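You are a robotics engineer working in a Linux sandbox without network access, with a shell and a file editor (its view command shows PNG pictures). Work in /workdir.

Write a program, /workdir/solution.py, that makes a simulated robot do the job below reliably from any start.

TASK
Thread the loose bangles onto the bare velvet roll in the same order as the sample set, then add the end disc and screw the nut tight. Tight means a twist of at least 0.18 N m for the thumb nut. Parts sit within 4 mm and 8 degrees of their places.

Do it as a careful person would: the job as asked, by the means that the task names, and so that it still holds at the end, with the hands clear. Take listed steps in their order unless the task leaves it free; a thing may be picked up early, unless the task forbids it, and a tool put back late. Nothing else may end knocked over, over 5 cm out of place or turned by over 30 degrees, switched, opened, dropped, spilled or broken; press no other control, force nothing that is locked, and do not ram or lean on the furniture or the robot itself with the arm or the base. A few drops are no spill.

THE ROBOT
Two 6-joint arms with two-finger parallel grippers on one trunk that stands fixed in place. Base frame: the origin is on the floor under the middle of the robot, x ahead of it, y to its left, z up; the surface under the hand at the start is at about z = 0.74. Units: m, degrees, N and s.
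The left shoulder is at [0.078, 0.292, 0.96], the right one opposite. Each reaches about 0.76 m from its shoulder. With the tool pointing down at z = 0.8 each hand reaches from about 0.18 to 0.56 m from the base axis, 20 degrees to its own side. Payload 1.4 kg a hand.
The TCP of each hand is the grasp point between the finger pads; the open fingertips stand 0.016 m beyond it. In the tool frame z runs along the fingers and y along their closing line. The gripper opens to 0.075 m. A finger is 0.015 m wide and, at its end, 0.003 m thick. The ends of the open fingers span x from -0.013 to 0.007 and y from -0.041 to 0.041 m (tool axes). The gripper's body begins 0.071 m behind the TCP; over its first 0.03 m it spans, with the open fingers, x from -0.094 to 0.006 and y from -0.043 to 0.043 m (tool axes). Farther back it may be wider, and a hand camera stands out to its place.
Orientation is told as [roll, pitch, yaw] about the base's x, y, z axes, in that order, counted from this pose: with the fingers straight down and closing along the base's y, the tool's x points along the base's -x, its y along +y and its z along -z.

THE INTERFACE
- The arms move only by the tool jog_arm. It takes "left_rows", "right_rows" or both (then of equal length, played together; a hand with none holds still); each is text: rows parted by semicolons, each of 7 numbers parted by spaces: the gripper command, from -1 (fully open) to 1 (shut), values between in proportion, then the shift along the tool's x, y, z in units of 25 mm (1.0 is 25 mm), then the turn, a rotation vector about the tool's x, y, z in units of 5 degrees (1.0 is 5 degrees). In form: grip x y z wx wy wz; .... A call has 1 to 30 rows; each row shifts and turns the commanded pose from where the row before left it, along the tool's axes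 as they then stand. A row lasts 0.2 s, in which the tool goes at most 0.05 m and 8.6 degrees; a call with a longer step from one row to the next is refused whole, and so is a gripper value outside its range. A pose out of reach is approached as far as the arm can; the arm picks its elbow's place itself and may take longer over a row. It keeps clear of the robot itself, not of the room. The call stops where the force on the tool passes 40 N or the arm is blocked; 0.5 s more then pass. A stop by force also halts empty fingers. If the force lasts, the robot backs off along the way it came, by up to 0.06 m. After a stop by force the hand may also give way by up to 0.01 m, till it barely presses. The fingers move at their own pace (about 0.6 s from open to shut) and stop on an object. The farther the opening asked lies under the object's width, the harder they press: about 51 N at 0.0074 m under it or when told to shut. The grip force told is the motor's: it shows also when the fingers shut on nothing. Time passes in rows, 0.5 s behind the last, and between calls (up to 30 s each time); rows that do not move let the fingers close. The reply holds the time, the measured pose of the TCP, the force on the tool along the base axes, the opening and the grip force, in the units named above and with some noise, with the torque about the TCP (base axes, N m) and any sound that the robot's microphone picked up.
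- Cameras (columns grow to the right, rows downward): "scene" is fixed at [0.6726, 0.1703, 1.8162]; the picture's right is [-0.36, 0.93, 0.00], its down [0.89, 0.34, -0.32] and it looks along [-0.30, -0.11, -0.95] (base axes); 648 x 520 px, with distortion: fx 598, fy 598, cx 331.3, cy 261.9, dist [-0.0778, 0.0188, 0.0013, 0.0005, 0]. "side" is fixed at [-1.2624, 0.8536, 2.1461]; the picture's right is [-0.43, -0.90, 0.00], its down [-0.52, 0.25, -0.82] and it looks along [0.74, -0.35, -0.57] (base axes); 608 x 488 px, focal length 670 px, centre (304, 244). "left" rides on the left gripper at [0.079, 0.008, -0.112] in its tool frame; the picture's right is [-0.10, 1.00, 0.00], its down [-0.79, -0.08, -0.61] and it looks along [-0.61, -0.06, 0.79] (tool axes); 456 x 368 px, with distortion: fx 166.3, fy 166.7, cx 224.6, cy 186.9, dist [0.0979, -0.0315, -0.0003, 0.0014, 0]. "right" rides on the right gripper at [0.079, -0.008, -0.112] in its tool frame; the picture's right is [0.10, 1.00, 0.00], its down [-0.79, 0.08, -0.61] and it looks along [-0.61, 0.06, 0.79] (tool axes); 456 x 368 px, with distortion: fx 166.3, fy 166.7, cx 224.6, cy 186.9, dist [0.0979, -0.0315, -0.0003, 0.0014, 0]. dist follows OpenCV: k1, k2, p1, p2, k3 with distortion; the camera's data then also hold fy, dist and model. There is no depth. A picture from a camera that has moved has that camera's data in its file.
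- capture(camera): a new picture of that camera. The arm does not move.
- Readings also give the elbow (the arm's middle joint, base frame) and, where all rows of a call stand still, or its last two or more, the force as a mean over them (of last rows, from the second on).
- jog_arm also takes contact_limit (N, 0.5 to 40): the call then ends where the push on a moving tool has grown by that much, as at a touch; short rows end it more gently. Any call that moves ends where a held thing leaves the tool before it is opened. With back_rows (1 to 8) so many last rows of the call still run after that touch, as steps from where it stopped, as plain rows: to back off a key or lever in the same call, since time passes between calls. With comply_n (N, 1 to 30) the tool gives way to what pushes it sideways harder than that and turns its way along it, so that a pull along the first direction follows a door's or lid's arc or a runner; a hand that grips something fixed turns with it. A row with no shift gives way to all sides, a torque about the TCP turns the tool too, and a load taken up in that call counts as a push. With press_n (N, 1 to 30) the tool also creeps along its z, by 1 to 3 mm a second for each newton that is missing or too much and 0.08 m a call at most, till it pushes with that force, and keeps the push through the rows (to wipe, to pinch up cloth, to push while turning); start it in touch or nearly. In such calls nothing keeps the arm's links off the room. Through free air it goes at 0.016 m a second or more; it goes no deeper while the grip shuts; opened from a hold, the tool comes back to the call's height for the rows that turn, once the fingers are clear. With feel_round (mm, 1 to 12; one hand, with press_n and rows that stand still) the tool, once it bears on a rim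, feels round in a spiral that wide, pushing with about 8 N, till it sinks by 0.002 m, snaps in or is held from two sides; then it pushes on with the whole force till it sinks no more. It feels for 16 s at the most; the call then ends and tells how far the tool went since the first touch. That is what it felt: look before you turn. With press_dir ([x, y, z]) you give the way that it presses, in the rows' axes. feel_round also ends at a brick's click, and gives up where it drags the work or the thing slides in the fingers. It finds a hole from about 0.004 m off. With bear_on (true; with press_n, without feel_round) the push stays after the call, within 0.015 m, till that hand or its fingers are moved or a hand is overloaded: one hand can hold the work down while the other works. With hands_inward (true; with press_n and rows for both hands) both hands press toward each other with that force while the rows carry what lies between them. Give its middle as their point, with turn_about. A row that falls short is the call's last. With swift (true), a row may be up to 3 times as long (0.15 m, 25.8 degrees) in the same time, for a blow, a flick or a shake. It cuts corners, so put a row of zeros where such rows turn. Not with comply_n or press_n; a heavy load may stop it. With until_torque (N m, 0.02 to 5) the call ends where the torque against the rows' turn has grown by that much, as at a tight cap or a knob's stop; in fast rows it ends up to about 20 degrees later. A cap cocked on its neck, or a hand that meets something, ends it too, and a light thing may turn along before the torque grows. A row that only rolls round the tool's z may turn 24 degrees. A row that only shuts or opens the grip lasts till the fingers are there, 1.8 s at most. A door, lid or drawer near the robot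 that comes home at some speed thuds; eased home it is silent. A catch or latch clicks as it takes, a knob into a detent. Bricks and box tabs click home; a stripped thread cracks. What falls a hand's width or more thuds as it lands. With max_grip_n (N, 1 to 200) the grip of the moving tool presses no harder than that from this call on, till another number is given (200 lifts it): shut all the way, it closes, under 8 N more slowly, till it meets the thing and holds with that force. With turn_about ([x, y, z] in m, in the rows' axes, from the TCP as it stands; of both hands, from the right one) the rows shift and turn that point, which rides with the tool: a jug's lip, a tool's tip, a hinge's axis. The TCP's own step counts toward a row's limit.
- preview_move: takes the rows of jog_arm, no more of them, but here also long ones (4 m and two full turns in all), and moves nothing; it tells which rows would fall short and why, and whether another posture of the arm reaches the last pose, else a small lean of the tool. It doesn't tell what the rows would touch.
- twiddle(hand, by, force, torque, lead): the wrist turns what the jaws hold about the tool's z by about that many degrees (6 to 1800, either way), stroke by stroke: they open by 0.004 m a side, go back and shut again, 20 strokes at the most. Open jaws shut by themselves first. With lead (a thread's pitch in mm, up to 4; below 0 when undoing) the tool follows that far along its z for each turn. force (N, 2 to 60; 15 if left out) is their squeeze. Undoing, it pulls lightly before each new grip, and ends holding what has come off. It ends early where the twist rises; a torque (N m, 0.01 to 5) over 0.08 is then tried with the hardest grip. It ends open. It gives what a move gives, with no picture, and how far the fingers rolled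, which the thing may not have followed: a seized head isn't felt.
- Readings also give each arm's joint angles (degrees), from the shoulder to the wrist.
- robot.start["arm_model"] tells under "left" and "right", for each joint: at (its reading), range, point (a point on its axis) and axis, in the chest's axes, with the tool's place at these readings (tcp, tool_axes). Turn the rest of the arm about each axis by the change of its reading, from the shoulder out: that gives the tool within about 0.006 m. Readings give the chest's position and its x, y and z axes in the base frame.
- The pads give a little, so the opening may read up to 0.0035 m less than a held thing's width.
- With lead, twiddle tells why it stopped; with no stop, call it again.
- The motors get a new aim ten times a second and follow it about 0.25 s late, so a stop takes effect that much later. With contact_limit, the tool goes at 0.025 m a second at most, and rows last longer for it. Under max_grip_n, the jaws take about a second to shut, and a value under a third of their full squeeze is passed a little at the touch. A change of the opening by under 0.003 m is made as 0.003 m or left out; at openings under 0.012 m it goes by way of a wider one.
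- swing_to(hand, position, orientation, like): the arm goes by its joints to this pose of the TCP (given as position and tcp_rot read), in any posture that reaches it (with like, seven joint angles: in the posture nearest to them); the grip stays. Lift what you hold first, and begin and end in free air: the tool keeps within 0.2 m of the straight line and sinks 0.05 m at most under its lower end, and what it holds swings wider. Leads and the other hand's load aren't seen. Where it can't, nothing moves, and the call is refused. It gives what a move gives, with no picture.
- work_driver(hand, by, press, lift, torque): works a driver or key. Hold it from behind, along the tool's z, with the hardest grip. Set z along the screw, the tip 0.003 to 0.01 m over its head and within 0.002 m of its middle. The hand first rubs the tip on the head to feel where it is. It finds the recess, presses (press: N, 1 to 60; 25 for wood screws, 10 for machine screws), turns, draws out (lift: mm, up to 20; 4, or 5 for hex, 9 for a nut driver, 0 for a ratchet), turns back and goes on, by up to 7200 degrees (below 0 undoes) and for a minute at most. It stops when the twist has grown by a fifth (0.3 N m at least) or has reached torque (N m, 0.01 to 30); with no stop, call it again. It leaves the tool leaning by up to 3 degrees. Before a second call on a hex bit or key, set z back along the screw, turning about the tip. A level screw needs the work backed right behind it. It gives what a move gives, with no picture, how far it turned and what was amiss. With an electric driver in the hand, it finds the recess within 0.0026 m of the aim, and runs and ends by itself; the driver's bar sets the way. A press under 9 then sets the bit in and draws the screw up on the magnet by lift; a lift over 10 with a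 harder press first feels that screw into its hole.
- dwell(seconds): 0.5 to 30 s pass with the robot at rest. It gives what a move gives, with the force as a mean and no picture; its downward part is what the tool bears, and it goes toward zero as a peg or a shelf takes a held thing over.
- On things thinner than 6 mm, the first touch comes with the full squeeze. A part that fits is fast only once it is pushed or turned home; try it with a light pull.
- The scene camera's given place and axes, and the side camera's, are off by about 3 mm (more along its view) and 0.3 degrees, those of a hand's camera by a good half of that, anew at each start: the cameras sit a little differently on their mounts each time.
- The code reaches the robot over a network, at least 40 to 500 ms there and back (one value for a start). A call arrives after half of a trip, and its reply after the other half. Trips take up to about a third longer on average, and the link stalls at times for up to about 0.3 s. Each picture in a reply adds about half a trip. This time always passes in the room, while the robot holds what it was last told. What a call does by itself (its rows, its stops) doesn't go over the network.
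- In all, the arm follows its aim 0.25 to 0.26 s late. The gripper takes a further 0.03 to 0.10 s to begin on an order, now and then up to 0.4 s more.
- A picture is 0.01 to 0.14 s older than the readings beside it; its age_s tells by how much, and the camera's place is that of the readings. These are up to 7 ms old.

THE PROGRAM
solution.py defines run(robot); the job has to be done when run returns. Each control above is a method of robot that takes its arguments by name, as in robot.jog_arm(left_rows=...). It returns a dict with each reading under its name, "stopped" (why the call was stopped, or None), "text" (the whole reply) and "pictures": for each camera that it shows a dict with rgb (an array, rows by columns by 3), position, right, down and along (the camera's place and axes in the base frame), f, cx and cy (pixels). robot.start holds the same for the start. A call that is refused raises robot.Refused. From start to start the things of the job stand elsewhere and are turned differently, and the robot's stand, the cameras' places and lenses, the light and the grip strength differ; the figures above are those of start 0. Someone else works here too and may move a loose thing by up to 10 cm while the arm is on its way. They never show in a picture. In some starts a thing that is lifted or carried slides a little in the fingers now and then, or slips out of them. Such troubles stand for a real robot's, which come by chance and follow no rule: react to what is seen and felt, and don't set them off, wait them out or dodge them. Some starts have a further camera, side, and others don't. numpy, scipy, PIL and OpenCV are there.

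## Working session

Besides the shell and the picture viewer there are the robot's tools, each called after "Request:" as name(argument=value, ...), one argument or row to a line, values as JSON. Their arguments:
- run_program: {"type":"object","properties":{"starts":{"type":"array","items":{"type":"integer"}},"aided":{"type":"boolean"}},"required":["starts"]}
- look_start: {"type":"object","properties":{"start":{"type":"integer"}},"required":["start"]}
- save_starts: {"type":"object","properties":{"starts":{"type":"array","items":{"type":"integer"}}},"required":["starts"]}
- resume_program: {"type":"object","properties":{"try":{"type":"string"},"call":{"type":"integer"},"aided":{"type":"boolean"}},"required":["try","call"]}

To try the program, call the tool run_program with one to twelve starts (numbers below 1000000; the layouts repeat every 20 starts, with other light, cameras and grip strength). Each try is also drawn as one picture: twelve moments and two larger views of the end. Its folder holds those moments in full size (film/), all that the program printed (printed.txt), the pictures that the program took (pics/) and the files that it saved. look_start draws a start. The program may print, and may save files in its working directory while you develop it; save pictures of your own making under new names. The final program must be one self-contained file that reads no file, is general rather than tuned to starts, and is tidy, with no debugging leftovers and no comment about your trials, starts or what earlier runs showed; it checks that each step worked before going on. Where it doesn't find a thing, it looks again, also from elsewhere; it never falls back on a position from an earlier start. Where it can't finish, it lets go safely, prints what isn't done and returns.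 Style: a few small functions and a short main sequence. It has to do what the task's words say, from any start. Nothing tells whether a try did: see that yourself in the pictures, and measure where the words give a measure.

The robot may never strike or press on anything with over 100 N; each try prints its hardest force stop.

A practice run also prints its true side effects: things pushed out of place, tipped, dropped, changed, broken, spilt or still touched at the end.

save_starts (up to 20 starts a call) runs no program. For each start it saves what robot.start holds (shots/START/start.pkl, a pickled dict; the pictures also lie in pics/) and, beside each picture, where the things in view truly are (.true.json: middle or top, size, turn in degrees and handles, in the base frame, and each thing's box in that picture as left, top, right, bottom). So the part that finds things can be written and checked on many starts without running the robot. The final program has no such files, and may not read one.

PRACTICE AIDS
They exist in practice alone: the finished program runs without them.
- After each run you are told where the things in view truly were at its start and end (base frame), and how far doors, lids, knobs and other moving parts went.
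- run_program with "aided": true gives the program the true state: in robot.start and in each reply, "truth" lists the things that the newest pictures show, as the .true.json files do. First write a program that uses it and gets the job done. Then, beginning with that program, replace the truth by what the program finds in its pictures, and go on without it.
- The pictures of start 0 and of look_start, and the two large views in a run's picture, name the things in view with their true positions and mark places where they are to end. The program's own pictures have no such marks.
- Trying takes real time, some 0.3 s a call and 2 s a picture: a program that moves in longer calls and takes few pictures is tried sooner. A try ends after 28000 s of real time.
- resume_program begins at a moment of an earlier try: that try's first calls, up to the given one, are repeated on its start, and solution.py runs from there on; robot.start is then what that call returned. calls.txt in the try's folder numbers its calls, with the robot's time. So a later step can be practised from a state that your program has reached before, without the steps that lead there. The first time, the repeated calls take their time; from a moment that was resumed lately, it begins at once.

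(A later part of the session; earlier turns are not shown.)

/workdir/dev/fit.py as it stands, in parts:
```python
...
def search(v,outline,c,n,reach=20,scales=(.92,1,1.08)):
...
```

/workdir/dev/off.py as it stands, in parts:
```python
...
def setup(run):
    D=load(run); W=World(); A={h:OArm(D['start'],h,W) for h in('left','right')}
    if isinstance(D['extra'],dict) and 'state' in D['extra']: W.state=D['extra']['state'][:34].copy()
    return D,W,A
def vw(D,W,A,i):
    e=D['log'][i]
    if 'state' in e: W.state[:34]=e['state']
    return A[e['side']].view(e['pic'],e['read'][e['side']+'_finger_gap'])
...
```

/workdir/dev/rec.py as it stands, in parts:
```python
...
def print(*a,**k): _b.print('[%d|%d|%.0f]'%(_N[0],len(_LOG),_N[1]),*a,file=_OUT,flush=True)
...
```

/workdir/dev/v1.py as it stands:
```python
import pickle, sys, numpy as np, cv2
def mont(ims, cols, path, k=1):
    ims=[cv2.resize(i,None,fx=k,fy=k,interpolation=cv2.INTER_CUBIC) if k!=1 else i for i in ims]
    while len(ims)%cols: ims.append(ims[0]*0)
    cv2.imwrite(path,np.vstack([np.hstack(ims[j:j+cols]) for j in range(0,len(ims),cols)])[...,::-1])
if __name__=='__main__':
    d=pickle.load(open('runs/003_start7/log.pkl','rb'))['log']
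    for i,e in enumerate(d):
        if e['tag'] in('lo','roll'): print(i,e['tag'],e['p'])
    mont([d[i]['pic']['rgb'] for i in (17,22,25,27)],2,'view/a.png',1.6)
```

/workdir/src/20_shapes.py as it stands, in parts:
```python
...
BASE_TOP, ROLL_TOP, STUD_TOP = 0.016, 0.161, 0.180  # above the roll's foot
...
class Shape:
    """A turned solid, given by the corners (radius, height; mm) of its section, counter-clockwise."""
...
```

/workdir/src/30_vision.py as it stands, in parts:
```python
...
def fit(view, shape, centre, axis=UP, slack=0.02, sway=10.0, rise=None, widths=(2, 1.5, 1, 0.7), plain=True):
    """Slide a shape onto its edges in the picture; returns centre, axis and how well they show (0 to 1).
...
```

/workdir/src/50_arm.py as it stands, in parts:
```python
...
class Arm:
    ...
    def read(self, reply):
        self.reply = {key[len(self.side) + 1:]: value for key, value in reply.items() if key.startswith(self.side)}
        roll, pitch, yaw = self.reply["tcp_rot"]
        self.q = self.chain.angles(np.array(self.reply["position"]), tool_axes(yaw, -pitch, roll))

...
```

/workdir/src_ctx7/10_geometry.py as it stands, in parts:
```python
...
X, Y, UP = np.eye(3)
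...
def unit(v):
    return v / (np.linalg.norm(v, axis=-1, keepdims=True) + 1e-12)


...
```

```bash
cd /workdir; for s in 323 327 336 325; do echo "## $s"; awk '/===== disc/{f=1} f' runs/029_start$s/out.txt | grep -v -e ' track ' -e 'grip miss' -e 'left the tool' -e '^  ' -e '^$' -e ' low ' -e inspect -e watch -e '=====' | sed -e 's/ tw .*| / | /' | cut -c1-150 | awk '/stroke q/{n++; if(n>3&&n%5) next} {print}' | head -24; done
```

```text
## 323
[58|19|216] the disc part is not where it was; trying again
[76|24|249] held disc q0.77 in(+0.5 -0.1 +10.3) L16.8/-0 g57.1 T(-2.4 +3.1 -3.1) tilt 1
[76|24|249] set down disc left [0.429 0.146 0.756] 16.691
[105|29|324] held disc q0.76 in(+4.0 +0.8 +15.1) L29.5/-0 g58.0 T(-2.3 +2.2 +0.0) tilt 2
[119|36|351] sunk disc 23.3 TRUE(-0.5 -0.9 +167.0) 1/0 g58.0
[122|37|355] cap disc q0.70/0.68 (+2.9 -0.5 +164.3) tilt 1 ([0.528, -0.066, 0.918], 0)
[138|42|390] held nut q0.64 in(-0.9 +0.5 +11.1) L28.1/0 g27.5 T(-2.2 +0.7 +0.1) tilt 2
[153|47|418] sunk nut 5.9 TRUE(-3.6 -0.4 +190.0) 2/0 g27.5
[160|48|445] cap nut q0.69/0.28 (+2.1 +0.4 +188.2) tilt 0 ([0.525, -0.067, 0.941], 2)
[160|48|445] check nut q0.69 vote +0.00 caught z187 tilt 25 q0.60 [(187, 25)]
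[184|56|496] sunk nut 5.0 TRUE(-3.1 -1.8 +190.0) 1/0 g27.5
[191|57|522] cap nut q0.69/0.28 (+2.7 +1.0 +182.3) tilt 0 ([0.526, -0.068, 0.941], 1)
[191|57|522] check nut q0.69 vote +0.00 caught z187 tilt 25 q0.59 [(187, 26)]
[216|65|576] sunk nut 9.4 TRUE(+0.0 +0.0 +189.0) 0/0 g27.2
[223|66|603] cap nut q0.71/0.37 (+2.6 +1.0 +185.0) tilt 1 ([0.528, -0.065, 0.94], 0)
[223|66|603] check nut q0.71 vote +0.00 caught z190 tilt 27 q0.41 [(189, 0)]
[225|67|605] cap nut q0.71/0.49 (+2.7 +0.7 +187.9) tilt 1 ([0.528, -0.065, 0.94], 0)
[225|67|605] check nut q0.71 vote +0.00 caught z190 tilt 27 q0.44 [(189, 0)]
[227|68|607] cap nut q0.70/0.61 (+2.3 +0.3 +188.8) tilt 0 ([0.528, -0.065, 0.94], 0)
[227|68|607] check nut q0.70 vote +0.00 caught z190 tilt 27 q0.43 [(189, 0)]
[227|68|607] strokes 10.087 right 9 28.0
[246|69|655] stroke q0.64/0.82 h182 T(-2.0 +7.6 -1.7) nut z0.940 -112 roll [0.528, -0.065]  -89/0 | miss 5.8/8.9 f -3 -2 8 rise 0.00
[263|70|685] stroke q0.63/0.83 h183 T(-1.7 +3.8 -1.3) nut z0.940  144 roll [0.526, -0.065]  -92/0 | miss 1.4/2.2 f -3 -2 9 rise 0.00
[281|71|718] stroke q0.63/0.85 h188 T(-1.8 +0.9 -6.0) nut z0.940   50 roll [0.526, -0.064]  -92/0 | miss 1.4/1.8 f -4 -2 8 rise 0.00
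## 327
[63|21|224] held disc q0.75 in(+1.9 +1.0 +12.4) L15.9/-0 g56.4 T(+5.0 -2.5 +2.0) tilt 1
[63|21|224] set down disc left [0.444 0.09  0.756] 15.911
[92|26|302] held disc q0.76 in(+1.2 -0.1 +15.2) L20.2/0 g58.0 T(+2.3 -2.7 -2.4) tilt 1
[116|35|353] sunk disc 24.3 TRUE(+0.0 +0.0 +168.0) 0/0 g58.0
[119|36|358] cap disc q0.68/0.68 (+3.0 -1.7 +162.6) tilt 2 ([0.495, -0.164, 0.919], 0)
[136|41|397] held nut q0.63 in(-2.9 -0.1 +10.3) L24.6/-0 g27.2 T(+1.7 -4.2 +0.3) tilt 2
[148|45|423] sunk nut 6.2 TRUE(-3.5 -1.0 +190.0) 0/0 g27.2
[152|46|432] cap nut q0.68/0.57 (+1.1 -1.4 +186.8) tilt 1 ([0.492, -0.166, 0.941], 0)
[152|46|432] check nut q0.68 vote +0.00 caught z185 tilt 26 q0.75 [(187, 26)]
[184|55|498] sunk nut 3.9 TRUE(-6.0 +0.8 +190.0) 38/0 g26.8
[185|55|500] TEXT heard: thud
[188|56|506] cap nut q0.70/0.21 (+0.0 +0.3 +174.1) tilt 0 ([0.489, -0.165, 0.941], 38)
[188|56|506] check nut q0.70 vote +0.00 caught z190 tilt 27 q0.37 []
[190|57|512] cap nut q0.72/0.27 (+0.9 -0.5 +175.9) tilt 0 ([0.428, -0.18, 0.761], 0)
[190|57|512] check nut q0.72 vote +0.00 caught z190 tilt 27 q0.37 []
[192|58|518] cap nut q0.71/0.33 (+1.3 -0.9 +175.9) tilt 0 ([0.428, -0.18, 0.761], 0)
[192|58|518] check nut q0.71 vote +0.00 caught z191 tilt 27 q0.41 []
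[252|80|764] map blue(0.31,-0.05) blue(0.37,-0.25) gold(0.34,-0.33) gold(0.35,0.08) green(0.41,0.26) green(0.44,-0.38) nut(0.43,-0.18) pearl(0.43,-0.0
[268|85|830] held nut q0.77 in(-1.4 -0.5 +10.6) L32.4/-0 g27.2 T(-0.1 -4.6 +0.1) tilt 2
[285|90|864] sunk nut 6.9 TRUE(-0.3 -1.0 +189.0) 0/0 g27.2
[289|91|872] cap nut q0.65/0.63 (+0.9 +0.0 +189.1) tilt 0 ([0.495, -0.165, 0.94], 0)
[289|91|872] check nut q0.65 vote +0.00 caught z186 tilt 26 q0.43 [(189, 0)]
[289|91|872] strokes 13.1 right 10 8.0
[293|92|883] the nut sits aslant; trying again
## 336
[65|21|241] held disc q0.59 in(+0.9 +0.8 +15.0) L32.8/-1 g56.6 T(-10.5 +4.0 +1.0) tilt 22
[89|30|294] sunk disc 24.2 TRUE(-0.8 -0.6 +167.0) 2/0 g56.6
[92|31|299] cap disc q0.69/0.68 (+3.6 -0.5 +164.4) tilt 0 ([0.489, -0.037, 0.918], 2)
[108|36|340] held nut q0.78 in(-2.7 +1.1 +10.7) L24.8/-0 g26.9 T(-7.5 +2.0 +0.8) tilt 2
[122|40|372] sunk nut 5.8 TRUE(-3.6 -0.1 +190.0) 1/0 g26.9
[129|41|398] cap nut q0.64/0.35 (+0.7 +0.4 +178.5) tilt 0 ([0.483, -0.042, 0.938], 26)
[129|41|398] check nut q0.64 vote +0.00 caught z186 tilt 26 q0.62 [(187, 26)]
[152|49|452] sunk nut 5.9 TRUE(-3.6 -0.1 +190.0) 2/0 g27.7
[159|50|479] cap nut q0.63/0.28 (+1.2 -0.1 +189.5) tilt 0 ([0.487, -0.039, 0.941], 2)
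[159|50|479] check nut q0.63 vote +0.00 caught z186 tilt 26 q0.60 [(187, 26)]
[165|51|502] the nut part is not where it was; trying again
[172|52|526] cap nut q0.61/0.30 (-1.2 -1.9 +187.1) tilt 0 ([0.484, -0.042, 0.938], 26)
[172|52|526] check nut q0.61 vote +0.00 caught z186 tilt 26 q0.65 [(187, 26)]
[204|61|601] sunk nut 7.2 TRUE(+0.0 +0.0 +189.0) 0/0 g26.9
[211|62|628] cap nut q0.64/0.52 (+2.5 -0.1 +187.8) tilt 0 ([0.49, -0.038, 0.94], 0)
[211|62|628] check nut q0.64 vote +0.00 caught z190 tilt 26 q0.53 [(189, 0)]
[213|63|630] cap nut q0.66/0.61 (+3.0 -0.6 +188.9) tilt 0 ([0.49, -0.038, 0.94], 0)
[213|63|630] check nut q0.66 vote +0.00 caught z190 tilt 25 q0.59 [(189, 0)]
[213|63|630] strokes 11.526 right 10 24.0
[231|64|678] stroke q0.68/0.86 h188 T(-6.7 +2.2 -5.0) nut z0.940  166 roll [0.49, -0.038] -149/0 | miss 3.4/4.4 f 0 -0 0 
[244|64|707] dry | miss 1.5/2.1 f 2 1 1 
[261|65|743] stroke q0.57/0.87 h186 T(-5.5 -0.9 -2.7) nut z0.940  166 roll [0.49, -0.038] -149/0 | miss 2.3/2.9 f -2 -1 9 rise 0.00
[279|66|778] stroke q0.59/0.84 h187 T(-5.5 -1.0 -2.9) nut z0.940  166 roll [0.49, -0.037] -150/0 | miss 1.6/2.1 f -2 -1 9 rise 0.00
[315|68|852] stroke q0.68/0.86 h188 T(-5.7 -0.7 -4.4) nut z0.939 -154 roll [0.49, -0.037] -151/0 | miss 3.4/3.9 f -1 -1 8 rise 0.05
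## 325
[64|21|221] held disc q0.78 in(-0.2 +0.6 +14.0) L20.6/-0 g57.8 T(+6.4 -0.3 -1.9) tilt 1
[79|28|253] sunk disc 21.7 TRUE(+0.7 -0.7 +167.0) 1/0 g57.8
[82|29|257] cap disc q0.73/0.72 (+3.5 +0.5 +163.6) tilt 0 ([0.369, -0.037, 0.918], 0)
[98|34|296] held nut q0.62 in(-3.9 -0.4 +9.6) L9.1/0 g27.4 T(+5.9 +1.4 -0.2) tilt 2
[111|39|321] sunk nut 5.7 TRUE(+0.0 +0.0 +189.0) 0/0 g27.4
[118|40|346] cap nut q0.73/0.56 (+2.1 +0.7 +189.0) tilt 0 ([0.369, -0.036, 0.94], 0)
[118|40|346] check nut q0.73 vote +0.00 caught z190 tilt 26 q0.54 [(189, 0)]
[118|40|346] strokes 13.974 right 10 4.0
[137|41|387] stroke q0.70/0.64 h190 T(+5.9 -1.6 -7.7) nut z0.940 -111 roll [0.369, -0.036]   47/0 | miss 1.6/2.4 f 1 0 9 rise 0.00
[154|42|414] stroke q0.62/0.76 h183 T(+5.1 -1.3 -0.8) nut z0.940  139 roll [0.369, -0.036]   47/0 | miss 1.2/2.0 f 0 -1 8 rise 0.00
[171|43|439] stroke q0.64/0.76 h183 T(+5.2 -0.6 -1.3) nut z0.940   35 roll [0.369, -0.036]   47/0 | miss 2.5/4.0 f 1 -0 9 rise 0.00
[205|45|491] stroke q0.62/0.74 h183 T(+5.1 -0.6 -0.9) nut z0.939  175 roll [0.368, -0.037]   45/0 | miss 2.4/2.8 f 0 -0 9 rise 0.04
[293|50|625] stroke q0.61/0.75 h184 T(+4.7 -1.8 -0.5) nut z0.937  -13 roll [0.366, -0.037]   43/0 | miss 0.5/1.1 f 0 0 8 rise 0.03
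[378|55|752] stroke q0.63/0.69 h184 T(+4.3 -1.5 -0.2) nut z0.935  -83 roll [0.364, -0.038]   41/0 | miss 0.8/1.4 f 1 -0 9 rise 0.04
[462|60|878] stroke q0.67/0.60 h184 T(+4.1 -0.8 -0.0) nut z0.934   93 roll [0.362, -0.039]   38/0 | miss 0.6/0.8 f 1 -0 8 rise 0.40
[472|61|910] cap nut q0.78/0.57 (+1.5 +1.2 +194.2) tilt 0 ([0.362, -0.039, 0.933], 0)
[472|61|910] check nut q0.78 vote +0.00 caught z186 tilt 25 q0.63 [(182, 0)]
[489|66|956] stand right roll q0.69 (-21.2 -22.8 +22.1) [0.334, -0.068, 0.858]
[503|68|986] held nut q0.51 in(-8.2 +0.6 +15.1) L31.9/-0 g27.4 T(+15.4 +5.4 +3.7) tilt 1
[510|69|1001] held nut q0.54 in(-6.9 +0.5 +12.3) L31.9/0 g27.4 T(+13.7 +3.9 +5.9) tilt 1
[517|70|1016] held nut q0.58 in(-5.8 +0.3 +10.4) L32.0/0 g27.4 T(+12.5 +2.9 +7.1) tilt 1
[524|71|1031] held nut q0.52 in(-5.6 +0.5 +10.6) L32.1/0 g27.4 T(+12.7 +3.0 +7.3) tilt 1
[531|72|1045] held nut q0.53 in(-5.8 +0.5 +10.8) L32.1/-0 g27.4 T(+12.7 +2.6 +6.0) tilt 0
[538|73|1060] held nut q0.51 in(-5.8 +0.5 +11.0) L32.0/-0 g27.4 T(+12.8 +2.8 +6.3) tilt 1
```

```bash
cd /workdir; cat > dev/g8.py <<'E'
from off import *
exec(open('src/60_job.py').read())
def dbg(*a): pass
import itertools
items=[]
for run in ['028_start313']+['029_start%d'%s for s in (320,323,325,327,336,338)]:
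    D,W,A=setup(run); n=0
    for i,e in enumerate(D['log']):
        N=e['note']
        if 'true' in N and N.get('held',[''])[0]=='nut' and abs(N['true'][2]-.035)<.009 and np.hypot(*N['true'][:2])<.006:
            t=[t for t in e['truth'] if 'nut' in t['name']]
            if not t or t[0]['tilt']>5 or n>=4: continue
            v=vw(D,W,A,i); items.append((run,i,v,N)); n+=1
print(len(items))
def est(v,N,ns,dr,dlo,dhi):
    nut=Shape(*(np.array([(0,-10),(14,-10),(14,3),(12.5,5),(9,8),(0,10)])*ns))
    _,c,ax,_=N['held']; v.screens=[]
    for k in range(3): c,_,q=fit(v,nut,c,ax,slack=.003,sway=.5)
    sh=Shape((0,0),(55,0),(54.7,16),(25.8,16),(25.8,150),(17,161),(dr,dlo),(dr,dhi),(3.6,dhi),(3.6,179),(0,179))
    v.screens=[(nut,c,ax)]; f,a=N['items'][1][2:]
    f,a,q2=fit(v,sh,f,UP,slack=.003,sway=1,plain=False); f,a,q2=fit(v,sh,f,a,slack=.003,sway=.2,plain=False)
    y=unit(v.tool[1][:,1]*[1,1,0]); F=np.array([np.cross(y,UP),y,UP])
    return [*(F@(c-f-ROLL_TOP*a-N['true'])*1000),q,q2,np.degrees((F@a)[0]),np.linalg.norm(c-v.eye)*1000,np.linalg.norm(f+ROLL_TOP*a-v.eye)*1000]
if __name__=='__main__':
  for var in [(1,29,162.5,171),(.98,29,162.5,171),(.96,29,162.5,171),(.98,29.5,162.5,171),(.98,29.5,162,172),(.98,28.5,162.5,171)]:
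    E=np.array([est(v,N,*var) for _,_,v,N in items]); runs=np.array([r for r,*_ in items])
    print(var,E.mean(0).round(2),'sd',E[:,:3].std(0).round(2),[round(E[runs==r,0].mean(),1) for r in dict.fromkeys(runs)])
E
python3 dev/g8.py
```

```text
24
(1, 29, 162.5, 171) [  4.16   0.27  -2.96   0.72   0.71   0.22 150.2  170.08] sd [1.48 0.4  0.57] [np.float64(2.0), np.float64(4.8), np.float64(6.0), np.float64(2.4), np.float64(5.0), np.float64(4.6), np.float64(4.2)]
(0.98, 29, 162.5, 171) [  1.82   0.19  -1.39   0.72   0.71   0.22 147.36 170.08] sd [1.3  0.37 0.7 ] [np.float64(-0.1), np.float64(2.5), np.float64(3.4), np.float64(0.5), np.float64(2.6), np.float64(2.1), np.float64(1.7)]
(0.96, 29, 162.5, 171) [ -0.55   0.12   0.2    0.72   0.71   0.22 144.48 170.08] sd [1.13 0.38 0.88] [np.float64(-2.1), np.float64(0.3), np.float64(0.8), np.float64(-1.5), np.float64(0.1), np.float64(-0.5), np.float64(-0.9)]
(0.98, 29.5, 162.5, 171) [  1.21   0.12  -1.28   0.72   0.69   0.43 147.36 170.59] sd [1.33 0.38 0.76] [np.float64(-0.7), np.float64(1.9), np.float64(3.0), np.float64(-0.2), np.float64(1.8), np.float64(1.5), np.float64(1.1)]
(0.98, 29.5, 162, 172) [  1.04   0.12  -1.56   0.72   0.67   0.51 147.36 170.52] sd [1.29 0.37 0.86] [np.float64(-0.7), np.float64(1.6), np.float64(2.8), np.float64(-0.4), np.float64(1.3), np.float64(1.4), np.float64(1.1)]
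(0.98, 28.5, 162.5, 171) [  2.68   0.24  -1.93   0.72   0.72  -0.05 147.36 169.09] sd [1.3  0.37 0.63] [np.float64(0.8), np.float64(3.3), np.float64(4.3), np.float64(1.4), np.float64(3.5), np.float64(3.0), np.float64(2.5)]
```

```bash
cd /workdir; cat > dev/r.sh <<'E'
#!/bin/bash
# r.sh RUNDIR [from] [max]: ring summary
grep -v -e ' low ' -e ' track ' -e 'grip miss' -e ' watch ' -e 'left the tool' -e ' inspect ' -e ' held ' -e '=====' -e heard -e '^  ' -e '^$' /workdir/runs/$1/out.txt | sed -e 's/^\[[0-9]*|/[/' -e 's/; trying again//' | cut -c1-${4:-130} | tail -n +${2:-1} | head -${3:-50}
E
chmod +x dev/r.sh; for s in 528 525; do echo "## $s"; dev/r.sh 029_start$s 2 62; done
```

```text
## 528
[17|191] read sample q0.68 gold teal pearl blue green ruby green blue pearl teal gold
[18|193] read sample q0.61 gold teal pearl blue green ruby green blue pearl teal gold
[23|239] cond gold 0 0.146 (+0.0 +0.0 +0.0)
[30|269] sunk gold 8.8 TRUE(-1.0 -0.3 +154.0) 1/0 g58.1
[31|273] check gold q0.73 vote +0.50 caught z150 tilt 41 q0.31 [(27, 0)]
[36|311] cond teal 1 0.136 (+0.0 +0.0 +0.0)
[43|341] sunk teal 14.5 TRUE(+1.0 +0.3 +156.0) 2/0 g58.8
[44|346] check teal q0.69 vote +0.50 caught z152 tilt 49 q0.27 [(38, 0)]
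[49|382] cond pearl 2 0.146 (-2.0 +0.0 +0.0)
[56|410] sunk pearl 7.0 TRUE(-1.0 -0.3 +155.0) 2/0 g58.4
[57|414] check pearl q0.71 vote +0.50 caught z149 tilt 41 q0.31 [(49, 0)]
[62|451] the blue part is not in the fingers
[62|451] set down blue left [ 0.347 -0.001  0.757] 16.089
[68|522] cond blue 3 0.136 (+2.0 +0.0 +0.0)
[75|554] sunk blue 14.8 TRUE(+2.2 -0.3 +156.0) 8/0 g58.8
[76|559] check blue q0.67 vote -0.43 caught z148 tilt 22 q0.69 [(149, 22)]
[80|587] cond blue 3 0.136 (+0.0 +0.0 +0.0)
[87|624] sunk blue 17.2 TRUE(+0.0 +0.0 +149.0) 2/0 g58.4
[88|628] check blue q0.67 vote +0.50 caught z151 tilt 38 q0.27 [(60, 0)]
[93|674] cond green 4 0.146 (+2.0 +0.0 +0.0)
[100|720] sunk green 12.2 TRUE(+3.2 -0.0 +154.0) 12/0 g57.7
[101|724] check green q0.66 vote -0.24 caught z147 tilt 27 q0.68 [(147, 23)]
[105|753] cond green 4 0.146 (+0.0 +0.0 +0.0)
[106|769] the green part is not in the fingers
[106|769] set down green left [ 0.347 -0.001  0.756] 23.034
[107|821] stand right roll q0.60 (-7.7 +6.0 -0.6) [0.379, 0.133, 0.841]
[107|821] check green q0.60 vote +0.50 caught z147 tilt 43 q0.17 [(71, 0)]
[112|862] cond ruby 5 0.136 (+0.0 +1.4 +0.0)
[119|898] sunk ruby 13.1 TRUE(+1.9 +0.6 +162.0) 4/0 g57.0
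[120|902] check ruby q0.66 vote -0.48 caught z152 tilt 19 q0.73 [(153, 18)]
[124|932] cond ruby 5 0.136 (+0.0 +0.0 +0.0)
[131|961] sunk ruby 18.6 TRUE(+1.0 +0.3 +151.0) 1/0 g58.4
[132|965] check ruby q0.67 vote +0.47 caught z157 tilt 46 q0.29 [(87, 0)]
[138|1014] cond green 6 0.146 (+0.0 +1.4 +0.0)
[145|1046] sunk green 7.1 TRUE(+1.9 +0.6 +155.0) 3/0 g57.7
[146|1050] check green q0.68 vote +0.50 caught z153 tilt 47 q0.31 [(104, 0), (70, 0)]
[162|1197] map blue(0.24,0.19) disc(0.41,0.34) gold(0.28,0.31) nut(0.24,0.11) pearl(0.43,-0.26) teal(0.21,-0.23)
[167|1261] cond blue 7 0.136 (+2.0 +0.0 +0.0)
[174|1291] sunk blue 15.5 TRUE(+3.2 -0.0 +152.0) 21/0 g58.4
[175|1295] check blue q0.66 vote -0.45 caught z147 tilt 22 q0.63 [(148, 21), (59, 0)]
[179|1324] cond blue 7 0.136 (+0.0 +0.0 +0.0)
[186|1363] sunk blue 12.6 TRUE(+1.3 -0.6 +153.0) 9/0 g58.8
[187|1367] check blue q0.66 vote +0.50 caught z149 tilt 40 q0.32 [(115, 0), (59, 0)]
[191|1419] the hand does not get to the pearl part
[195|1473] the hand does not get to the pearl part
[199|1518] the pearl part is not where it was
[202|1559] the pearl part is not where it was
[218|1706] map disc(0.41,0.34) gold(0.28,0.31) nut(0.24,0.11) pearl(0.44,-0.28) ruby(0.16,-0.07) teal(0.21,-0.23)
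[222|1786] the hand does not get to the pearl part
[226|1833] the hand does not get to the pearl part
[228|1874] TEXT right hand out of reach, approached as far as the arm can: row 1 (row 1: joint 4 at its end (1 is at the shoulder)
[228|1875] the right arm stopped: it would meet the robot or leave its reach
[244|2014] map disc(0.41,0.34) gold(0.28,0.31) nut(0.24,0.11) pearl(0.44,-0.28) teal(0.21,-0.23)
[249|2088] cond pearl 8 0.146 (+0.0 +0.0 +0.0)
[256|2133] sunk pearl 10.3 TRUE(+2.2 +0.4 +153.0) 10/0 g58.1
[257|2138] check pearl q0.73 vote -0.48 caught z144 tilt 20 q0.67 [(147, 19), (48, 0)]
[261|2177] cond pearl 8 0.146 (+0.0 +0.0 +0.0)
[262|2194] the pearl part is not in the fingers
[262|2194] set down pearl left [ 0.344 -0.001  0.756] 23.511
[263|2246] stand right roll q0.63 (-26.2 +26.8 +1.9) [0.352, 0.156, 0.841]
[263|2246] check pearl q0.63 vote +0.01 caught z147 tilt 24 q0.64 [(147, 20), (48, 0)]
[263|2246] Not finished: the pearl part does not get onto the roll. On the roll: gold, teal, pearl, blue, green, ruby, green, blue
## 525
[17|187] read sample q0.64 gold teal pearl blue green ruby green blue pearl teal gold
[18|196] read sample q0.65 gold teal pearl blue green ruby green blue pearl teal gold
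[24|246] set down gold left [0.389 0.19  0.756] -6.998
[29|292] cond gold 0 0.136 (+0.0 -1.4 +0.0)
[36|342] sunk gold 13.6 TRUE(+2.1 -0.6 +153.0) 10/0 g58.6
[37|346] check gold q0.74 vote -0.34 caught z144 tilt 20 q0.66 [(146, 18)]
[41|381] cond gold 0 0.136 (+0.0 +0.0 +0.0)
[42|400] stand right roll q0.39 (-9.4 -20.7 -0.0) [0.36, -0.06, 0.841]
[42|400] the roll does not show
[42|401] set down gold right [0.389 0.19  0.756] 27.437
[43|452] stand left roll q0.73 (-9.1 -21.4 -0.6) [0.36, -0.06, 0.841]
[43|452] check gold q0.73 vote +0.12 caught z147 tilt 41 q0.26 []
[44|454] check gold q0.72 vote +0.20 caught z151 tilt 46 q0.30 []
[49|488] the teal part is not in the fingers
[49|488] set down teal left [0.307 0.054 0.757] 21.727
[55|575] cond teal 1 0.146 (+0.0 -1.4 +0.0)
[62|605] sunk teal 10.1 TRUE(+1.0 +0.0 +156.0) 2/0 g58.3
[63|609] check teal q0.69 vote +0.03 caught z155 tilt 32 q0.40 [(28, 0)]
[64|626] check teal q0.74 vote +0.15 caught z148 tilt 38 q0.22 [(28, 0)]
[65|628] check teal q0.72 vote +0.14 caught z145 tilt 36 q0.24 [(28, 0)]
[70|664] cond pearl 2 0.136 (+0.0 -1.4 +0.0)
[77|696] sunk pearl 12.8 TRUE(+2.2 -0.5 +156.0) 3/0 g56.7
[78|699] check pearl q0.70 vote -0.35 caught z147 tilt 13 q0.74 [(146, 15)]
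[82|726] cond pearl 2 0.136 (+0.0 +0.0 +0.0)
[89|748] sunk pearl 17.1 TRUE(+0.0 +0.0 +148.0) 4/0 g58.0
[90|752] check pearl q0.71 vote -0.09 caught z149 tilt 40 q0.32 [(39, 0)]
[91|766] check pearl q0.67 vote -0.08 caught z144 tilt 18 q0.19 [(39, 0)]
[92|768] check pearl q0.66 vote +0.02 caught z150 tilt 46 q0.33 [(39, 0)]
[93|770] check pearl q0.68 vote +0.02 caught z148 tilt 40 q0.26 [(39, 0)]
[94|788] check pearl q0.69 vote -0.40 caught z147 tilt 45 q0.21 [(39, 0)]
[95|790] check pearl q0.66 vote -0.32 caught z152 tilt 46 q0.22 [(39, 0)]
[100|824] cond pearl 2 0.136 (+0.0 +0.0 +0.0)
[107|853] sunk pearl 16.4 TRUE(+2.8 +0.4 +150.0) 22/0 g58.3
[108|857] check pearl q0.69 vote -0.22 caught z147 tilt 25 q0.80 [(39, 0), (148, 23)]
[112|888] the pearl part is not in the fingers
[112|889] set down pearl right [0.31  0.052 0.756] 26.933
[113|930] check pearl q0.68 vote -0.14 caught z147 tilt 27 q0.74 [(39, 0), (148, 27)]
[117|966] the pearl part is not in the fingers
[117|967] set down pearl right [0.381 0.088 0.756] 33.041
[118|1009] check pearl q0.64 vote -0.07 caught z147 tilt 36 q0.73 [(39, 0), (148, 35)]
[122|1045] cond pearl 2 0.136 (+0.0 +0.0 +0.0)
[123|1061] the pearl part is not in the fingers
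[123|1062] set down pearl right [ 0.241 -0.286  0.756] 16.04
[124|1116] stand left roll q0.50 (+13.5 -5.5 +0.2) [0.371, -0.07, 0.841]
[124|1116] check pearl q0.50 vote +0.05 caught z148 tilt 31 q0.59 [(39, 0), (148, 24)]
[128|1151] cond pearl 2 0.136 (+0.0 +0.0 +0.0)
[145|1202] sunk pearl 13.2 TRUE(+2.2 -0.4 +150.0) 21/0 g58.3
[146|1206] check pearl q0.69 vote -0.18 caught z147 tilt 20 q0.74 [(39, 0), (147, 21)]
[150|1235] cond pearl 2 0.136 (+0.0 +0.0 +0.0)
[151|1251] the pearl part is not in the fingers
[151|1252] set down pearl right [0.447 0.039 0.756] 22.374
[152|1307] stand left roll q0.50 (-9.9 -9.8 -0.2) [0.361, -0.08, 0.841]
[152|1307] check pearl q0.50 vote +0.12 caught z149 tilt 40 q0.63 [(39, 0), (147, 48)]
[155|1334] the hand does not get to the pearl part
[156|1345] check pearl q0.66 vote -0.10 caught z143 tilt 39 q0.62 [(39, 0), (147, 48)]
[156|1345] Not finished: the pearl part does not get onto the roll. On the roll: gold, teal; the nut is not tight.
[156|1359] cpu 98 wall 1689
```

```bash
cd /workdir; for s in 526 535; do echo "## $s"; dev/r.sh 029_start$s 4 58 110 | grep -v "cond .*(+0.0 +0.0 +0.0)"; done
```

```text
## 526
[23|242] cond gold 0 0.146 (+0.0 +1.4 +0.0)
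[30|280] sunk gold 8.3 TRUE(+1.4 +0.1 +155.0) 2/0 g57.7
[31|284] check gold q0.78 vote +0.50 caught z151 tilt 37 q0.38 [(27, 0)]
[35|324] the hand does not get to the teal part
[40|361] cond teal 1 0.136 (-2.0 +0.0 +0.0)
[47|402] sunk teal 13.7 TRUE(-0.7 -0.7 +156.0) 4/0 g58.5
[48|407] check teal q0.71 vote -0.45 caught z148 tilt 18 q0.76 [(148, 17)]
[53|450] stand left roll q0.32 (-7.9 +3.7 -6.0) [0.367, -0.044, 0.841]
[53|450] the roll does not show
[53|450] set down teal left [0.4   0.076 0.757] 18.131
[54|487] stand left roll q0.69 (-18.1 +10.2 -0.3) [0.367, -0.044, 0.841]
[54|487] check teal q0.69 vote -0.04 caught z147 tilt 46 q0.24 []
[55|492] check teal q0.70 vote +0.07 caught z152 tilt 35 q0.31 []
[56|494] check teal q0.70 vote +0.17 caught z148 tilt 42 q0.31 []
[57|513] check teal q0.70 vote -0.42 caught z154 tilt 34 q0.31 []
[58|533] check teal q0.67 vote -0.20 caught z147 tilt 37 q0.26 []
[59|553] check teal q0.69 vote -0.41 caught z152 tilt 36 q0.31 []
[71|613] sunk teal 15.3 TRUE(+1.4 +0.1 +150.0) 12/0 g58.5
[72|616] check teal q0.75 vote +0.50 caught z148 tilt 44 q0.34 [(38, 0)]
[77|655] cond pearl 2 0.146 (+2.0 +0.0 +0.0)
[84|698] sunk pearl 9.1 TRUE(+1.4 +0.1 +155.0) 2/0 g57.7
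[85|702] check pearl q0.72 vote -0.50 caught z146 tilt 23 q0.78 [(148, 22)]
[90|754] the pearl part is not in the fingers
[90|756] set down pearl right [0.332 0.075 0.756] 16.467
[91|806] stand left roll q0.71 (+12.7 -11.0 -2.0) [0.382, -0.05, 0.841]
[91|806] check pearl q0.71 vote -0.21 caught z151 tilt 35 q0.34 []
[92|811] check pearl q0.73 vote -0.17 caught z150 tilt 37 q0.31 []
[93|813] check pearl q0.73 vote -0.01 caught z153 tilt 37 q0.27 []
[94|832] check pearl q0.71 vote -0.44 caught z148 tilt 42 q0.19 []
[98|875] the hand does not get to the pearl part
[112|964] sunk pearl 9.9 TRUE(-0.8 +0.6 +155.0) 2/0 g57.7
[113|968] check pearl q0.72 vote +0.50 caught z147 tilt 42 q0.41 [(49, 0)]
[127|1045] sunk blue 13.4 TRUE(-1.4 -0.2 +156.0) 4/0 g57.7
[128|1049] check blue q0.64 vote +0.50 caught z148 tilt 45 q0.34 [(60, 0)]
[144|1155] sunk green 8.6 TRUE(+0.7 -0.7 +155.0) 2/0 g57.0
[145|1159] check green q0.70 vote +0.50 caught z150 tilt 43 q0.30 [(71, 0)]
[157|1222] sunk ruby 12.9 TRUE(+5.0 -0.5 +161.0) 15/0 g58.5
[158|1226] check ruby q0.72 vote -0.48 caught z156 tilt 25 q0.66 [(155, 24)]
[163|1279] the ruby part is not in the fingers
[163|1281] set down ruby right [0.274 0.118 0.763] 13.242
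[164|1333] check ruby q0.63 vote -0.23 caught z154 tilt 48 q0.45 [(156, 41)]
[165|1357] the ruby part is not where it was
[166|1380] check ruby q0.62 vote -0.19 caught z155 tilt 47 q0.46 [(156, 41)]
[168|1407] the ruby part is not where it was
[169|1430] check ruby q0.64 vote -0.28 caught z158 tilt 33 q0.58 [(154, 37)]
[182|1508] sunk ruby 10.9 TRUE(+2.8 +0.4 +162.0) 9/0 g58.5
[183|1512] check ruby q0.66 vote -0.37 caught z152 tilt 21 q0.74 [(153, 19)]
[188|1557] stand right roll q0.79 (-19.1 -4.7 -0.7) [0.365, -0.062, 0.841]
## 535
[23|216] cond gold 0 0.136 (+2.0 +0.0 +0.0)
[30|244] sunk gold 12.4 TRUE(+2.8 +0.4 +155.0) 6/0 g57.9
[31|247] check gold q0.75 vote -0.21 caught z145 tilt 23 q0.70 [(147, 22)]
[39|293] the gold part has turned in the fingers
[39|294] set down gold right [0.347 0.044 0.756] 1.753
[40|344] check gold q0.81 vote +0.13 caught z151 tilt 36 q0.28 []
[41|346] check gold q0.78 vote +0.17 caught z153 tilt 42 q0.29 []
[42|365] check gold q0.67 vote -0.05 caught z145 tilt 34 q0.22 []
[43|385] check gold q0.80 vote +0.06 caught z147 tilt 36 q0.21 []
[55|441] sunk teal 6.8 TRUE(+0.8 -0.6 +156.0) 5/0 g58.3
[56|445] check teal q0.75 vote -0.12 caught z152 tilt 37 q0.33 [(28, 0)]
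[57|462] check teal q0.78 vote +0.17 caught z151 tilt 38 q0.23 [(28, 0)]
[58|463] check teal q0.78 vote +0.21 caught z150 tilt 42 q0.27 [(28, 0)]
[59|482] check teal q0.68 vote +0.16 caught z146 tilt 35 q0.22 [(28, 0)]
[71|555] sunk pearl 15.3 TRUE(+1.4 +0.2 +153.0) 11/0 g58.5
[72|559] check pearl q0.71 vote -0.50 caught z146 tilt 23 q0.72 [(147, 20)]
[87|632] sunk pearl 17.2 TRUE(+1.4 +0.2 +150.0) 19/0 g58.3
[88|636] check pearl q0.73 vote -0.33 caught z145 tilt 18 q0.79 [(146, 18)]
[93|676] the pearl part is not in the fingers
[93|678] set down pearl right [0.421 0.079 0.756] 20.108
[94|730] check pearl q0.73 vote -0.18 caught z147 tilt 20 q0.75 [(147, 17)]
[109|800] sunk pearl 20.7 TRUE(+0.0 +0.0 +143.0) 2/0 g58.2
[110|804] check pearl q0.76 vote -0.35 caught z150 tilt 40 q0.37 [(39, 0)]
[111|817] check pearl q0.76 vote -0.24 caught z151 tilt 36 q0.26 [(39, 0)]
[112|818] check pearl q0.72 vote -0.10 caught z151 tilt 43 q0.31 [(39, 0)]
[113|837] check pearl q0.68 vote -0.41 caught z147 tilt 42 q0.21 [(39, 0)]
[119|896] the pearl part is not in the fingers
[119|897] set down pearl right [0.424 0.079 0.756] 16.604
[138|1119] map blue(0.22,-0.06) blue(0.25,-0.22) disc(0.36,0.28) gold(0.24,0.08) gold(0.35,0.05) green(0.24,0.
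[150|1213] sunk pearl 11.7 TRUE(+1.4 +0.2 +155.0) 4/0 g57.4
[151|1217] check pearl q0.70 vote -0.36 caught z146 tilt 17 q0.75 [(146, 18), (39, 0)]
[156|1258] stand right roll q0.61 (-10.5 -3.5 +1.1) [0.358, -0.082, 0.841]
[157|1258] the pearl part has turned in the fingers
[157|1259] set down pearl right [0.355 0.135 0.756] 29.211
[158|1311] check pearl q0.74 vote -0.18 caught z147 tilt 42 q0.23 [(39, 0)]
[159|1312] check pearl q0.72 vote -0.16 caught z151 tilt 41 q0.29 [(39, 0)]
[160|1332] check pearl q0.68 vote -0.39 caught z147 tilt 42 q0.21 [(39, 0)]
[176|1411] sunk pearl 14.9 TRUE(+0.8 -0.6 +155.0) 2/0 g58.3
[177|1415] check pearl q0.73 vote +0.50 caught z151 tilt 36 q0.41 [(49, 0), (39, 0)]
[182|1452] cond blue 3 0.146 (+2.0 +0.0 +0.0)
[189|1481] sunk blue 10.5 TRUE(+2.2 -0.4 +155.0) 5/0 g58.2
[190|1484] check blue q0.71 vote -0.43 caught z147 tilt 19 q0.70 [(148, 18)]
[203|1550] sunk blue 8.8 TRUE(+2.2 -0.4 +155.0) 4/0 g58.0
[204|1553] check blue q0.75 vote -0.34 caught z148 tilt 25 q0.68 [(149, 23)]
[209|1598] stand right roll q0.51 (+14.7 -2.8 +0.5) [0.373, -0.086, 0.841]
[215|1607] sunk blue 6.1 TRUE(+0.6 +0.8 +157.0) 4/0 g57.4
[216|1610] check blue q0.73 vote +0.50 caught z149 tilt 40 q0.45 [(60, 0)]
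```

```bash
cd /workdir; cat > dev/s1.py <<'E'
import re,sys,glob
rows=[]
for f in sorted(glob.glob('runs/%s*/out.txt'%sys.argv[1])):
    L=open(f).read().split('\n'); low=None; cond=None; first=True
    for i,l in enumerate(L):
        if ' cond ' in l: cond=l.split('] ')[1].split()
        if ' low ' in l: low=l
        if ' held ' in l and 'tilt' in l: held=l
        m=re.search(r'sunk (\w+) (\S+) TRUE\((\S+) (\S+) (\S+)\) (\d+)/(\d+) g(\S+)',l)
        if m and m[1] not in('disc','nut'):
            c=next((x for x in L[i+1:] if ' check ' in x),''); T=eval(c[c.rindex('['):]) if c else []
            ok=not any(z>135 and t>3 for z,t in T)
            k=re.search(r'low \((\S+) (\S+) (\S+)\) TRUE\((\S+) (\S+) (\S+)\) (\d+)/(\d+).* in\((\S+) (\S+) (\S+)\) L(\S+)/(\S+)',low)
            if k: rows.append((float(k[4]),f[-11:-8],m[1],cond[3],'est %s %s'%(k[1],k[2]),'T %s %s %s t%s'%k.group(4,5,6,7),'in %s %s L%s/%s'%k.group(9,11,12,13),'-> %s %s %s t%s/%s g%s'%m.group(3,4,5,6,7,8),'OK' if ok else 'caught'))
for r in sorted(rows): print(*r[1:])
E
python3 dev/s1.py 029_start5
```

```text
527 pearl 0.136 est -0.7 +0.1 T -4.1 +0.1 +3.0 t1 in +0.4 +14.3 L16.7/0 -> -2.2 -0.4 +154.0 t4/0 g58.4 caught
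527 pearl 0.136 est -1.9 -0.1 T -2.2 -0.4 +4.0 t1 in +1.5 +13.2 L16.6/0 -> -1.2 -0.7 +154.0 t5/0 g58.7 caught
528 pearl 0.146 est -2.8 +0.3 T -2.2 +0.3 +1.0 t2 in +0.7 +12.7 L16.9/-1 -> -1.0 -0.3 +155.0 t2/0 g58.4 OK
526 blue 0.136 est +0.2 +0.5 T -1.4 -0.2 +4.0 t4 in +2.1 +8.8 L3.3/-0 -> -1.4 -0.2 +156.0 t4/0 g57.7 OK
526 teal 0.136 est -2.0 +0.1 T -1.4 -0.1 +5.0 t2 in +2.9 +12.9 L14.9/-1 -> -0.7 -0.7 +156.0 t4/0 g58.5 caught
526 pearl 0.146 est +0.2 +0.2 T -0.8 +0.6 +3.0 t4 in +2.7 +12.7 L18.1/1 -> -0.8 +0.6 +155.0 t2/0 g57.7 OK
535 pearl 0.136 est -0.1 +0.7 T -0.8 +0.6 +2.0 t3 in +2.5 +10.5 L18.0/0 -> +1.4 +0.2 +153.0 t11/0 g58.5 caught
528 ruby 0.136 est +0.0 +1.3 T -0.6 +1.9 +10.0 t2 in +2.5 +3.9 L19.2/-1 -> +1.9 +0.6 +162.0 t4/0 g57.0 caught
530 green 0.146 est -0.2 -0.3 T -0.4 -0.9 +1.0 t2 in +3.1 +8.1 L16.2/0 -> +0.9 -0.4 +155.0 t1/0 g57.0 OK
530 pearl 0.146 est +0.6 -1.3 T -0.4 -0.9 +3.0 t2 in +2.1 +11.7 L18.1/0 -> +0.0 +0.0 +155.0 t1/0 g57.5 OK
535 blue 0.146 est -0.3 +0.8 T -0.4 +2.8 +1.0 t2 in +1.7 +10.9 L23.3/0 -> +0.6 +0.8 +157.0 t4/0 g57.4 OK
525 gold 0.136 est +0.3 -1.2 T +0.0 -1.4 +3.0 t2 in +0.2 +10.9 L17.3/0 -> +2.1 -0.6 +153.0 t10/0 g58.6 caught
525 pearl 0.136 est -0.5 -0.0 T +0.0 +0.0 +2.0 t5 in +2.7 +12.5 L15.5/2 -> +0.0 +0.0 +148.0 t4/0 g58.0 OK
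525 teal 0.146 est -0.7 -1.7 T +0.0 -1.0 +4.0 t3 in +3.6 +8.3 L2.5/1 -> +1.0 +0.0 +156.0 t2/0 g58.3 OK
526 green 0.146 est +0.1 +0.6 T +0.0 +0.0 +2.0 t6 in +0.9 +10.9 L21.3/-1 -> +0.7 -0.7 +155.0 t2/0 g57.0 OK
526 ruby 0.136 est +0.8 +0.3 T +0.0 +0.0 +8.0 t3 in +4.1 +7.5 L22.1/1 -> +2.8 +0.4 +162.0 t9/0 g58.5 caught
526 teal 0.136 est -0.3 +0.4 T +0.0 +0.0 +3.0 t3 in +3.0 +9.6 L18.4/-0 -> +1.4 +0.1 +150.0 t12/0 g58.5 OK
527 gold 0.136 est +0.1 +0.3 T +0.0 +0.0 +0.0 t1 in +4.2 +12.2 L16.8/0 -> +1.9 -0.6 +155.0 t5/0 g56.8 caught
528 blue 0.136 est -0.3 -0.2 T +0.0 +0.0 +3.0 t3 in +1.3 +11.9 L25.0/2 -> +0.0 +0.0 +149.0 t2/0 g58.4 OK
528 blue 0.136 est -0.7 +0.1 T +0.0 +0.0 +2.0 t2 in +3.9 +9.4 L27.5/0 -> +1.3 -0.6 +153.0 t9/0 g58.8 OK
528 pearl 0.146 est +0.5 +0.3 T +0.0 +0.0 +2.0 t3 in +1.9 +13.3 L28.3/-1 -> +2.2 +0.4 +153.0 t10/0 g58.1 caught
528 ruby 0.136 est -0.4 +0.5 T +0.0 +0.0 +8.0 t2 in +4.3 +8.0 L15.2/1 -> +1.0 +0.3 +151.0 t1/0 g58.4 OK
528 teal 0.136 est +0.3 +0.1 T +0.0 +0.0 +4.0 t1 in +0.2 +11.6 L17.6/-0 -> +1.0 +0.3 +156.0 t2/0 g58.8 OK
530 blue 0.136 est -0.1 -0.3 T +0.0 +0.0 +3.0 t3 in +4.1 +7.6 L16.6/1 -> +1.3 +0.4 +149.0 t11/0 g58.3 OK
530 green 0.146 est +0.1 +0.4 T +0.0 +0.0 +2.0 t1 in +3.0 +12.5 L30.0/0 -> +0.9 -0.4 +156.0 t1/0 g57.3 OK
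530 ruby 0.136 est +0.4 +0.2 T +0.0 +0.0 +11.0 t2 in -1.0 +11.1 L34.0/1 -> +2.2 +0.0 +162.0 t4/0 g57.8 OK
530 teal 0.136 est -0.3 +0.4 T +0.0 +0.0 +2.0 t2 in +2.6 +9.7 L17.2/-1 -> +0.0 +0.0 +152.0 t3/0 g58.3 OK
530 teal 0.136 est -0.5 -0.0 T +0.0 +0.0 +4.0 t2 in +2.7 +9.6 L17.3/-1 -> +0.0 +0.0 +148.0 t1/0 g58.3 OK
535 pearl 0.136 est +0.1 -0.2 T +0.0 +0.0 +2.0 t2 in +0.7 +15.0 L18.8/-0 -> +0.0 +0.0 +143.0 t2/0 g58.2 OK
535 pearl 0.136 est -0.6 -0.1 T +0.0 +0.0 +1.0 t2 in +1.1 +13.7 L20.5/0 -> +1.4 +0.2 +155.0 t4/0 g57.4 caught
535 pearl 0.136 est -0.7 +0.3 T +0.0 +0.0 +3.0 t2 in -1.8 +11.4 L16.1/-0 -> +0.8 -0.6 +155.0 t2/0 g58.3 OK
535 teal 0.146 est +0.6 -0.3 T +0.0 +0.0 +2.0 t2 in +2.0 +10.8 L17.5/0 -> +0.8 -0.6 +156.0 t5/0 g58.3 OK
525 pearl 0.136 est -0.3 -1.2 T +0.2 -1.4 +2.0 t2 in +1.1 +11.8 L17.6/-2 -> +2.2 -0.5 +156.0 t3/0 g56.7 caught
535 green 0.136 est +0.3 -1.7 T +0.2 -1.4 +1.0 t3 in +2.7 +9.9 L17.5/1 -> +1.6 -1.3 +152.0 t13/0 g57.4 caught
527 teal 0.146 est -0.4 +1.3 T +0.3 +1.0 +3.0 t1 in +2.4 +10.8 L17.4/0 -> +1.2 +0.7 +156.0 t2/0 g57.8 OK
530 blue 0.136 est +0.4 +1.5 T +0.4 +0.9 +6.0 t2 in +2.5 +11.1 L17.6/0 -> +2.2 -0.0 +156.0 t6/0 g58.0 caught
530 teal 0.136 est +0.3 +1.0 T +0.4 +0.9 +3.0 t2 in +1.0 +11.2 L21.2/-1 -> +2.2 -0.0 +156.0 t6/0 g57.8 caught
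528 green 0.146 est -0.2 +0.8 T +0.6 +1.3 +1.0 t1 in +3.4 +14.1 L24.3/1 -> +1.9 +0.6 +155.0 t3/0 g57.7 OK
535 blue 0.146 est +0.1 +0.2 T +0.6 +0.8 +3.0 t4 in +1.9 +10.9 L24.1/-3 -> +2.2 -0.4 +155.0 t4/0 g58.0 caught
535 blue 0.146 est +0.5 +1.3 T +0.6 +0.8 +3.0 t2 in +0.3 +9.4 L1.3/0 -> +0.0 +0.0 +157.0 t1/0 g57.4 OK
535 pearl 0.136 est +0.6 -0.7 T +0.6 +0.8 +4.0 t5 in -1.0 +16.1 L8.3/1 -> +1.4 +0.2 +150.0 t19/0 g58.3 caught
526 gold 0.146 est +0.3 +1.0 T +0.7 +0.8 +2.0 t2 in +4.1 +10.6 L26.6/2 -> +1.4 +0.1 +155.0 t2/0 g57.7 OK
526 ruby 0.136 est +0.7 +0.5 T +0.7 -0.7 +10.0 t5 in +3.3 +4.7 L22.3/-1 -> +5.0 -0.5 +161.0 t15/0 g58.5 caught
535 green 0.136 est +1.3 +0.3 T +0.8 -0.6 +3.0 t1 in +0.3 +11.8 L29.1/0 -> +1.4 +0.2 +155.0 t4/0 g57.1 OK
535 ruby 0.146 est +2.2 +0.2 T +0.8 -0.6 +8.0 t4 in +0.5 +5.9 L19.2/-0 -> +0.8 -0.6 +161.0 t2/0 g58.3 OK
528 gold 0.146 est +0.5 +0.1 T +1.0 +0.3 +1.0 t2 in +4.8 +9.1 L18.0/0 -> -1.0 -0.3 +154.0 t1/0 g58.1 OK
525 pearl 0.136 est +0.3 +0.2 T +1.4 +0.2 +2.0 t3 in +10.3 +7.5 L18.1/-1 -> +2.8 +0.4 +150.0 t22/0 g58.3 caught
525 pearl 0.136 est -0.9 +0.3 T +1.4 +0.2 +1.0 t2 in +0.6 +12.7 L34.1/0 -> +2.2 -0.4 +150.0 t21/0 g58.3 caught
526 pearl 0.146 est +1.9 -0.2 T +1.4 +0.1 +3.0 t3 in +3.6 +11.0 L19.6/-0 -> +1.4 +0.1 +155.0 t2/0 g57.7 caught
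535 blue 0.146 est +1.6 -0.4 T +1.6 -1.2 +4.0 t3 in +2.3 +7.0 L17.7/-1 -> +2.2 -0.4 +155.0 t5/0 g58.2 caught
528 blue 0.136 est +2.0 +0.2 T +1.9 +0.6 +4.0 t1 in +0.5 +10.0 L5.0/1 -> +2.2 -0.3 +156.0 t8/0 g58.8 caught
528 green 0.146 est +1.6 +0.2 T +1.9 +0.6 +2.0 t1 in +0.4 +11.1 L12.4/0 -> +3.2 -0.0 +154.0 t12/0 g57.7 caught
530 gold 0.146 est +1.5 +0.0 T +2.2 -0.0 +1.0 t1 in +3.2 +11.3 L24.7/-0 -> +2.2 -0.0 +154.0 t8/0 g58.3 caught
535 gold 0.136 est +2.3 +0.0 T +2.2 -0.4 +2.0 t1 in +2.2 +11.2 L16.8/-0 -> +2.8 +0.4 +155.0 t6/0 g57.9 caught
528 blue 0.136 est +2.5 -0.0 T +3.2 -0.0 +2.0 t2 in +2.4 +7.9 L17.4/1 -> +3.2 -0.0 +152.0 t21/0 g58.4 caught
527 blue 0.146 est -2.4 -0.5 T +3.7 +2.1 +2.0 t1 in +2.8 +10.9 L17.4/-0 -> +3.4 +1.2 +156.0 t2/6 g58.1 OK
527 green 0.136 est -0.1 +0.2 T +6.8 +2.4 +2.0 t1 in +0.7 +11.2 L16.4/-0 -> +7.8 +2.1 +150.0 t22/6 g58.4 caught
527 ruby 0.146 est +0.3 -0.2 T +7.7 +5.0 +9.0 t1 in +1.7 +10.4 L19.5/-1 -> +8.4 +3.8 +161.0 t6/7 g58.1 caught
```

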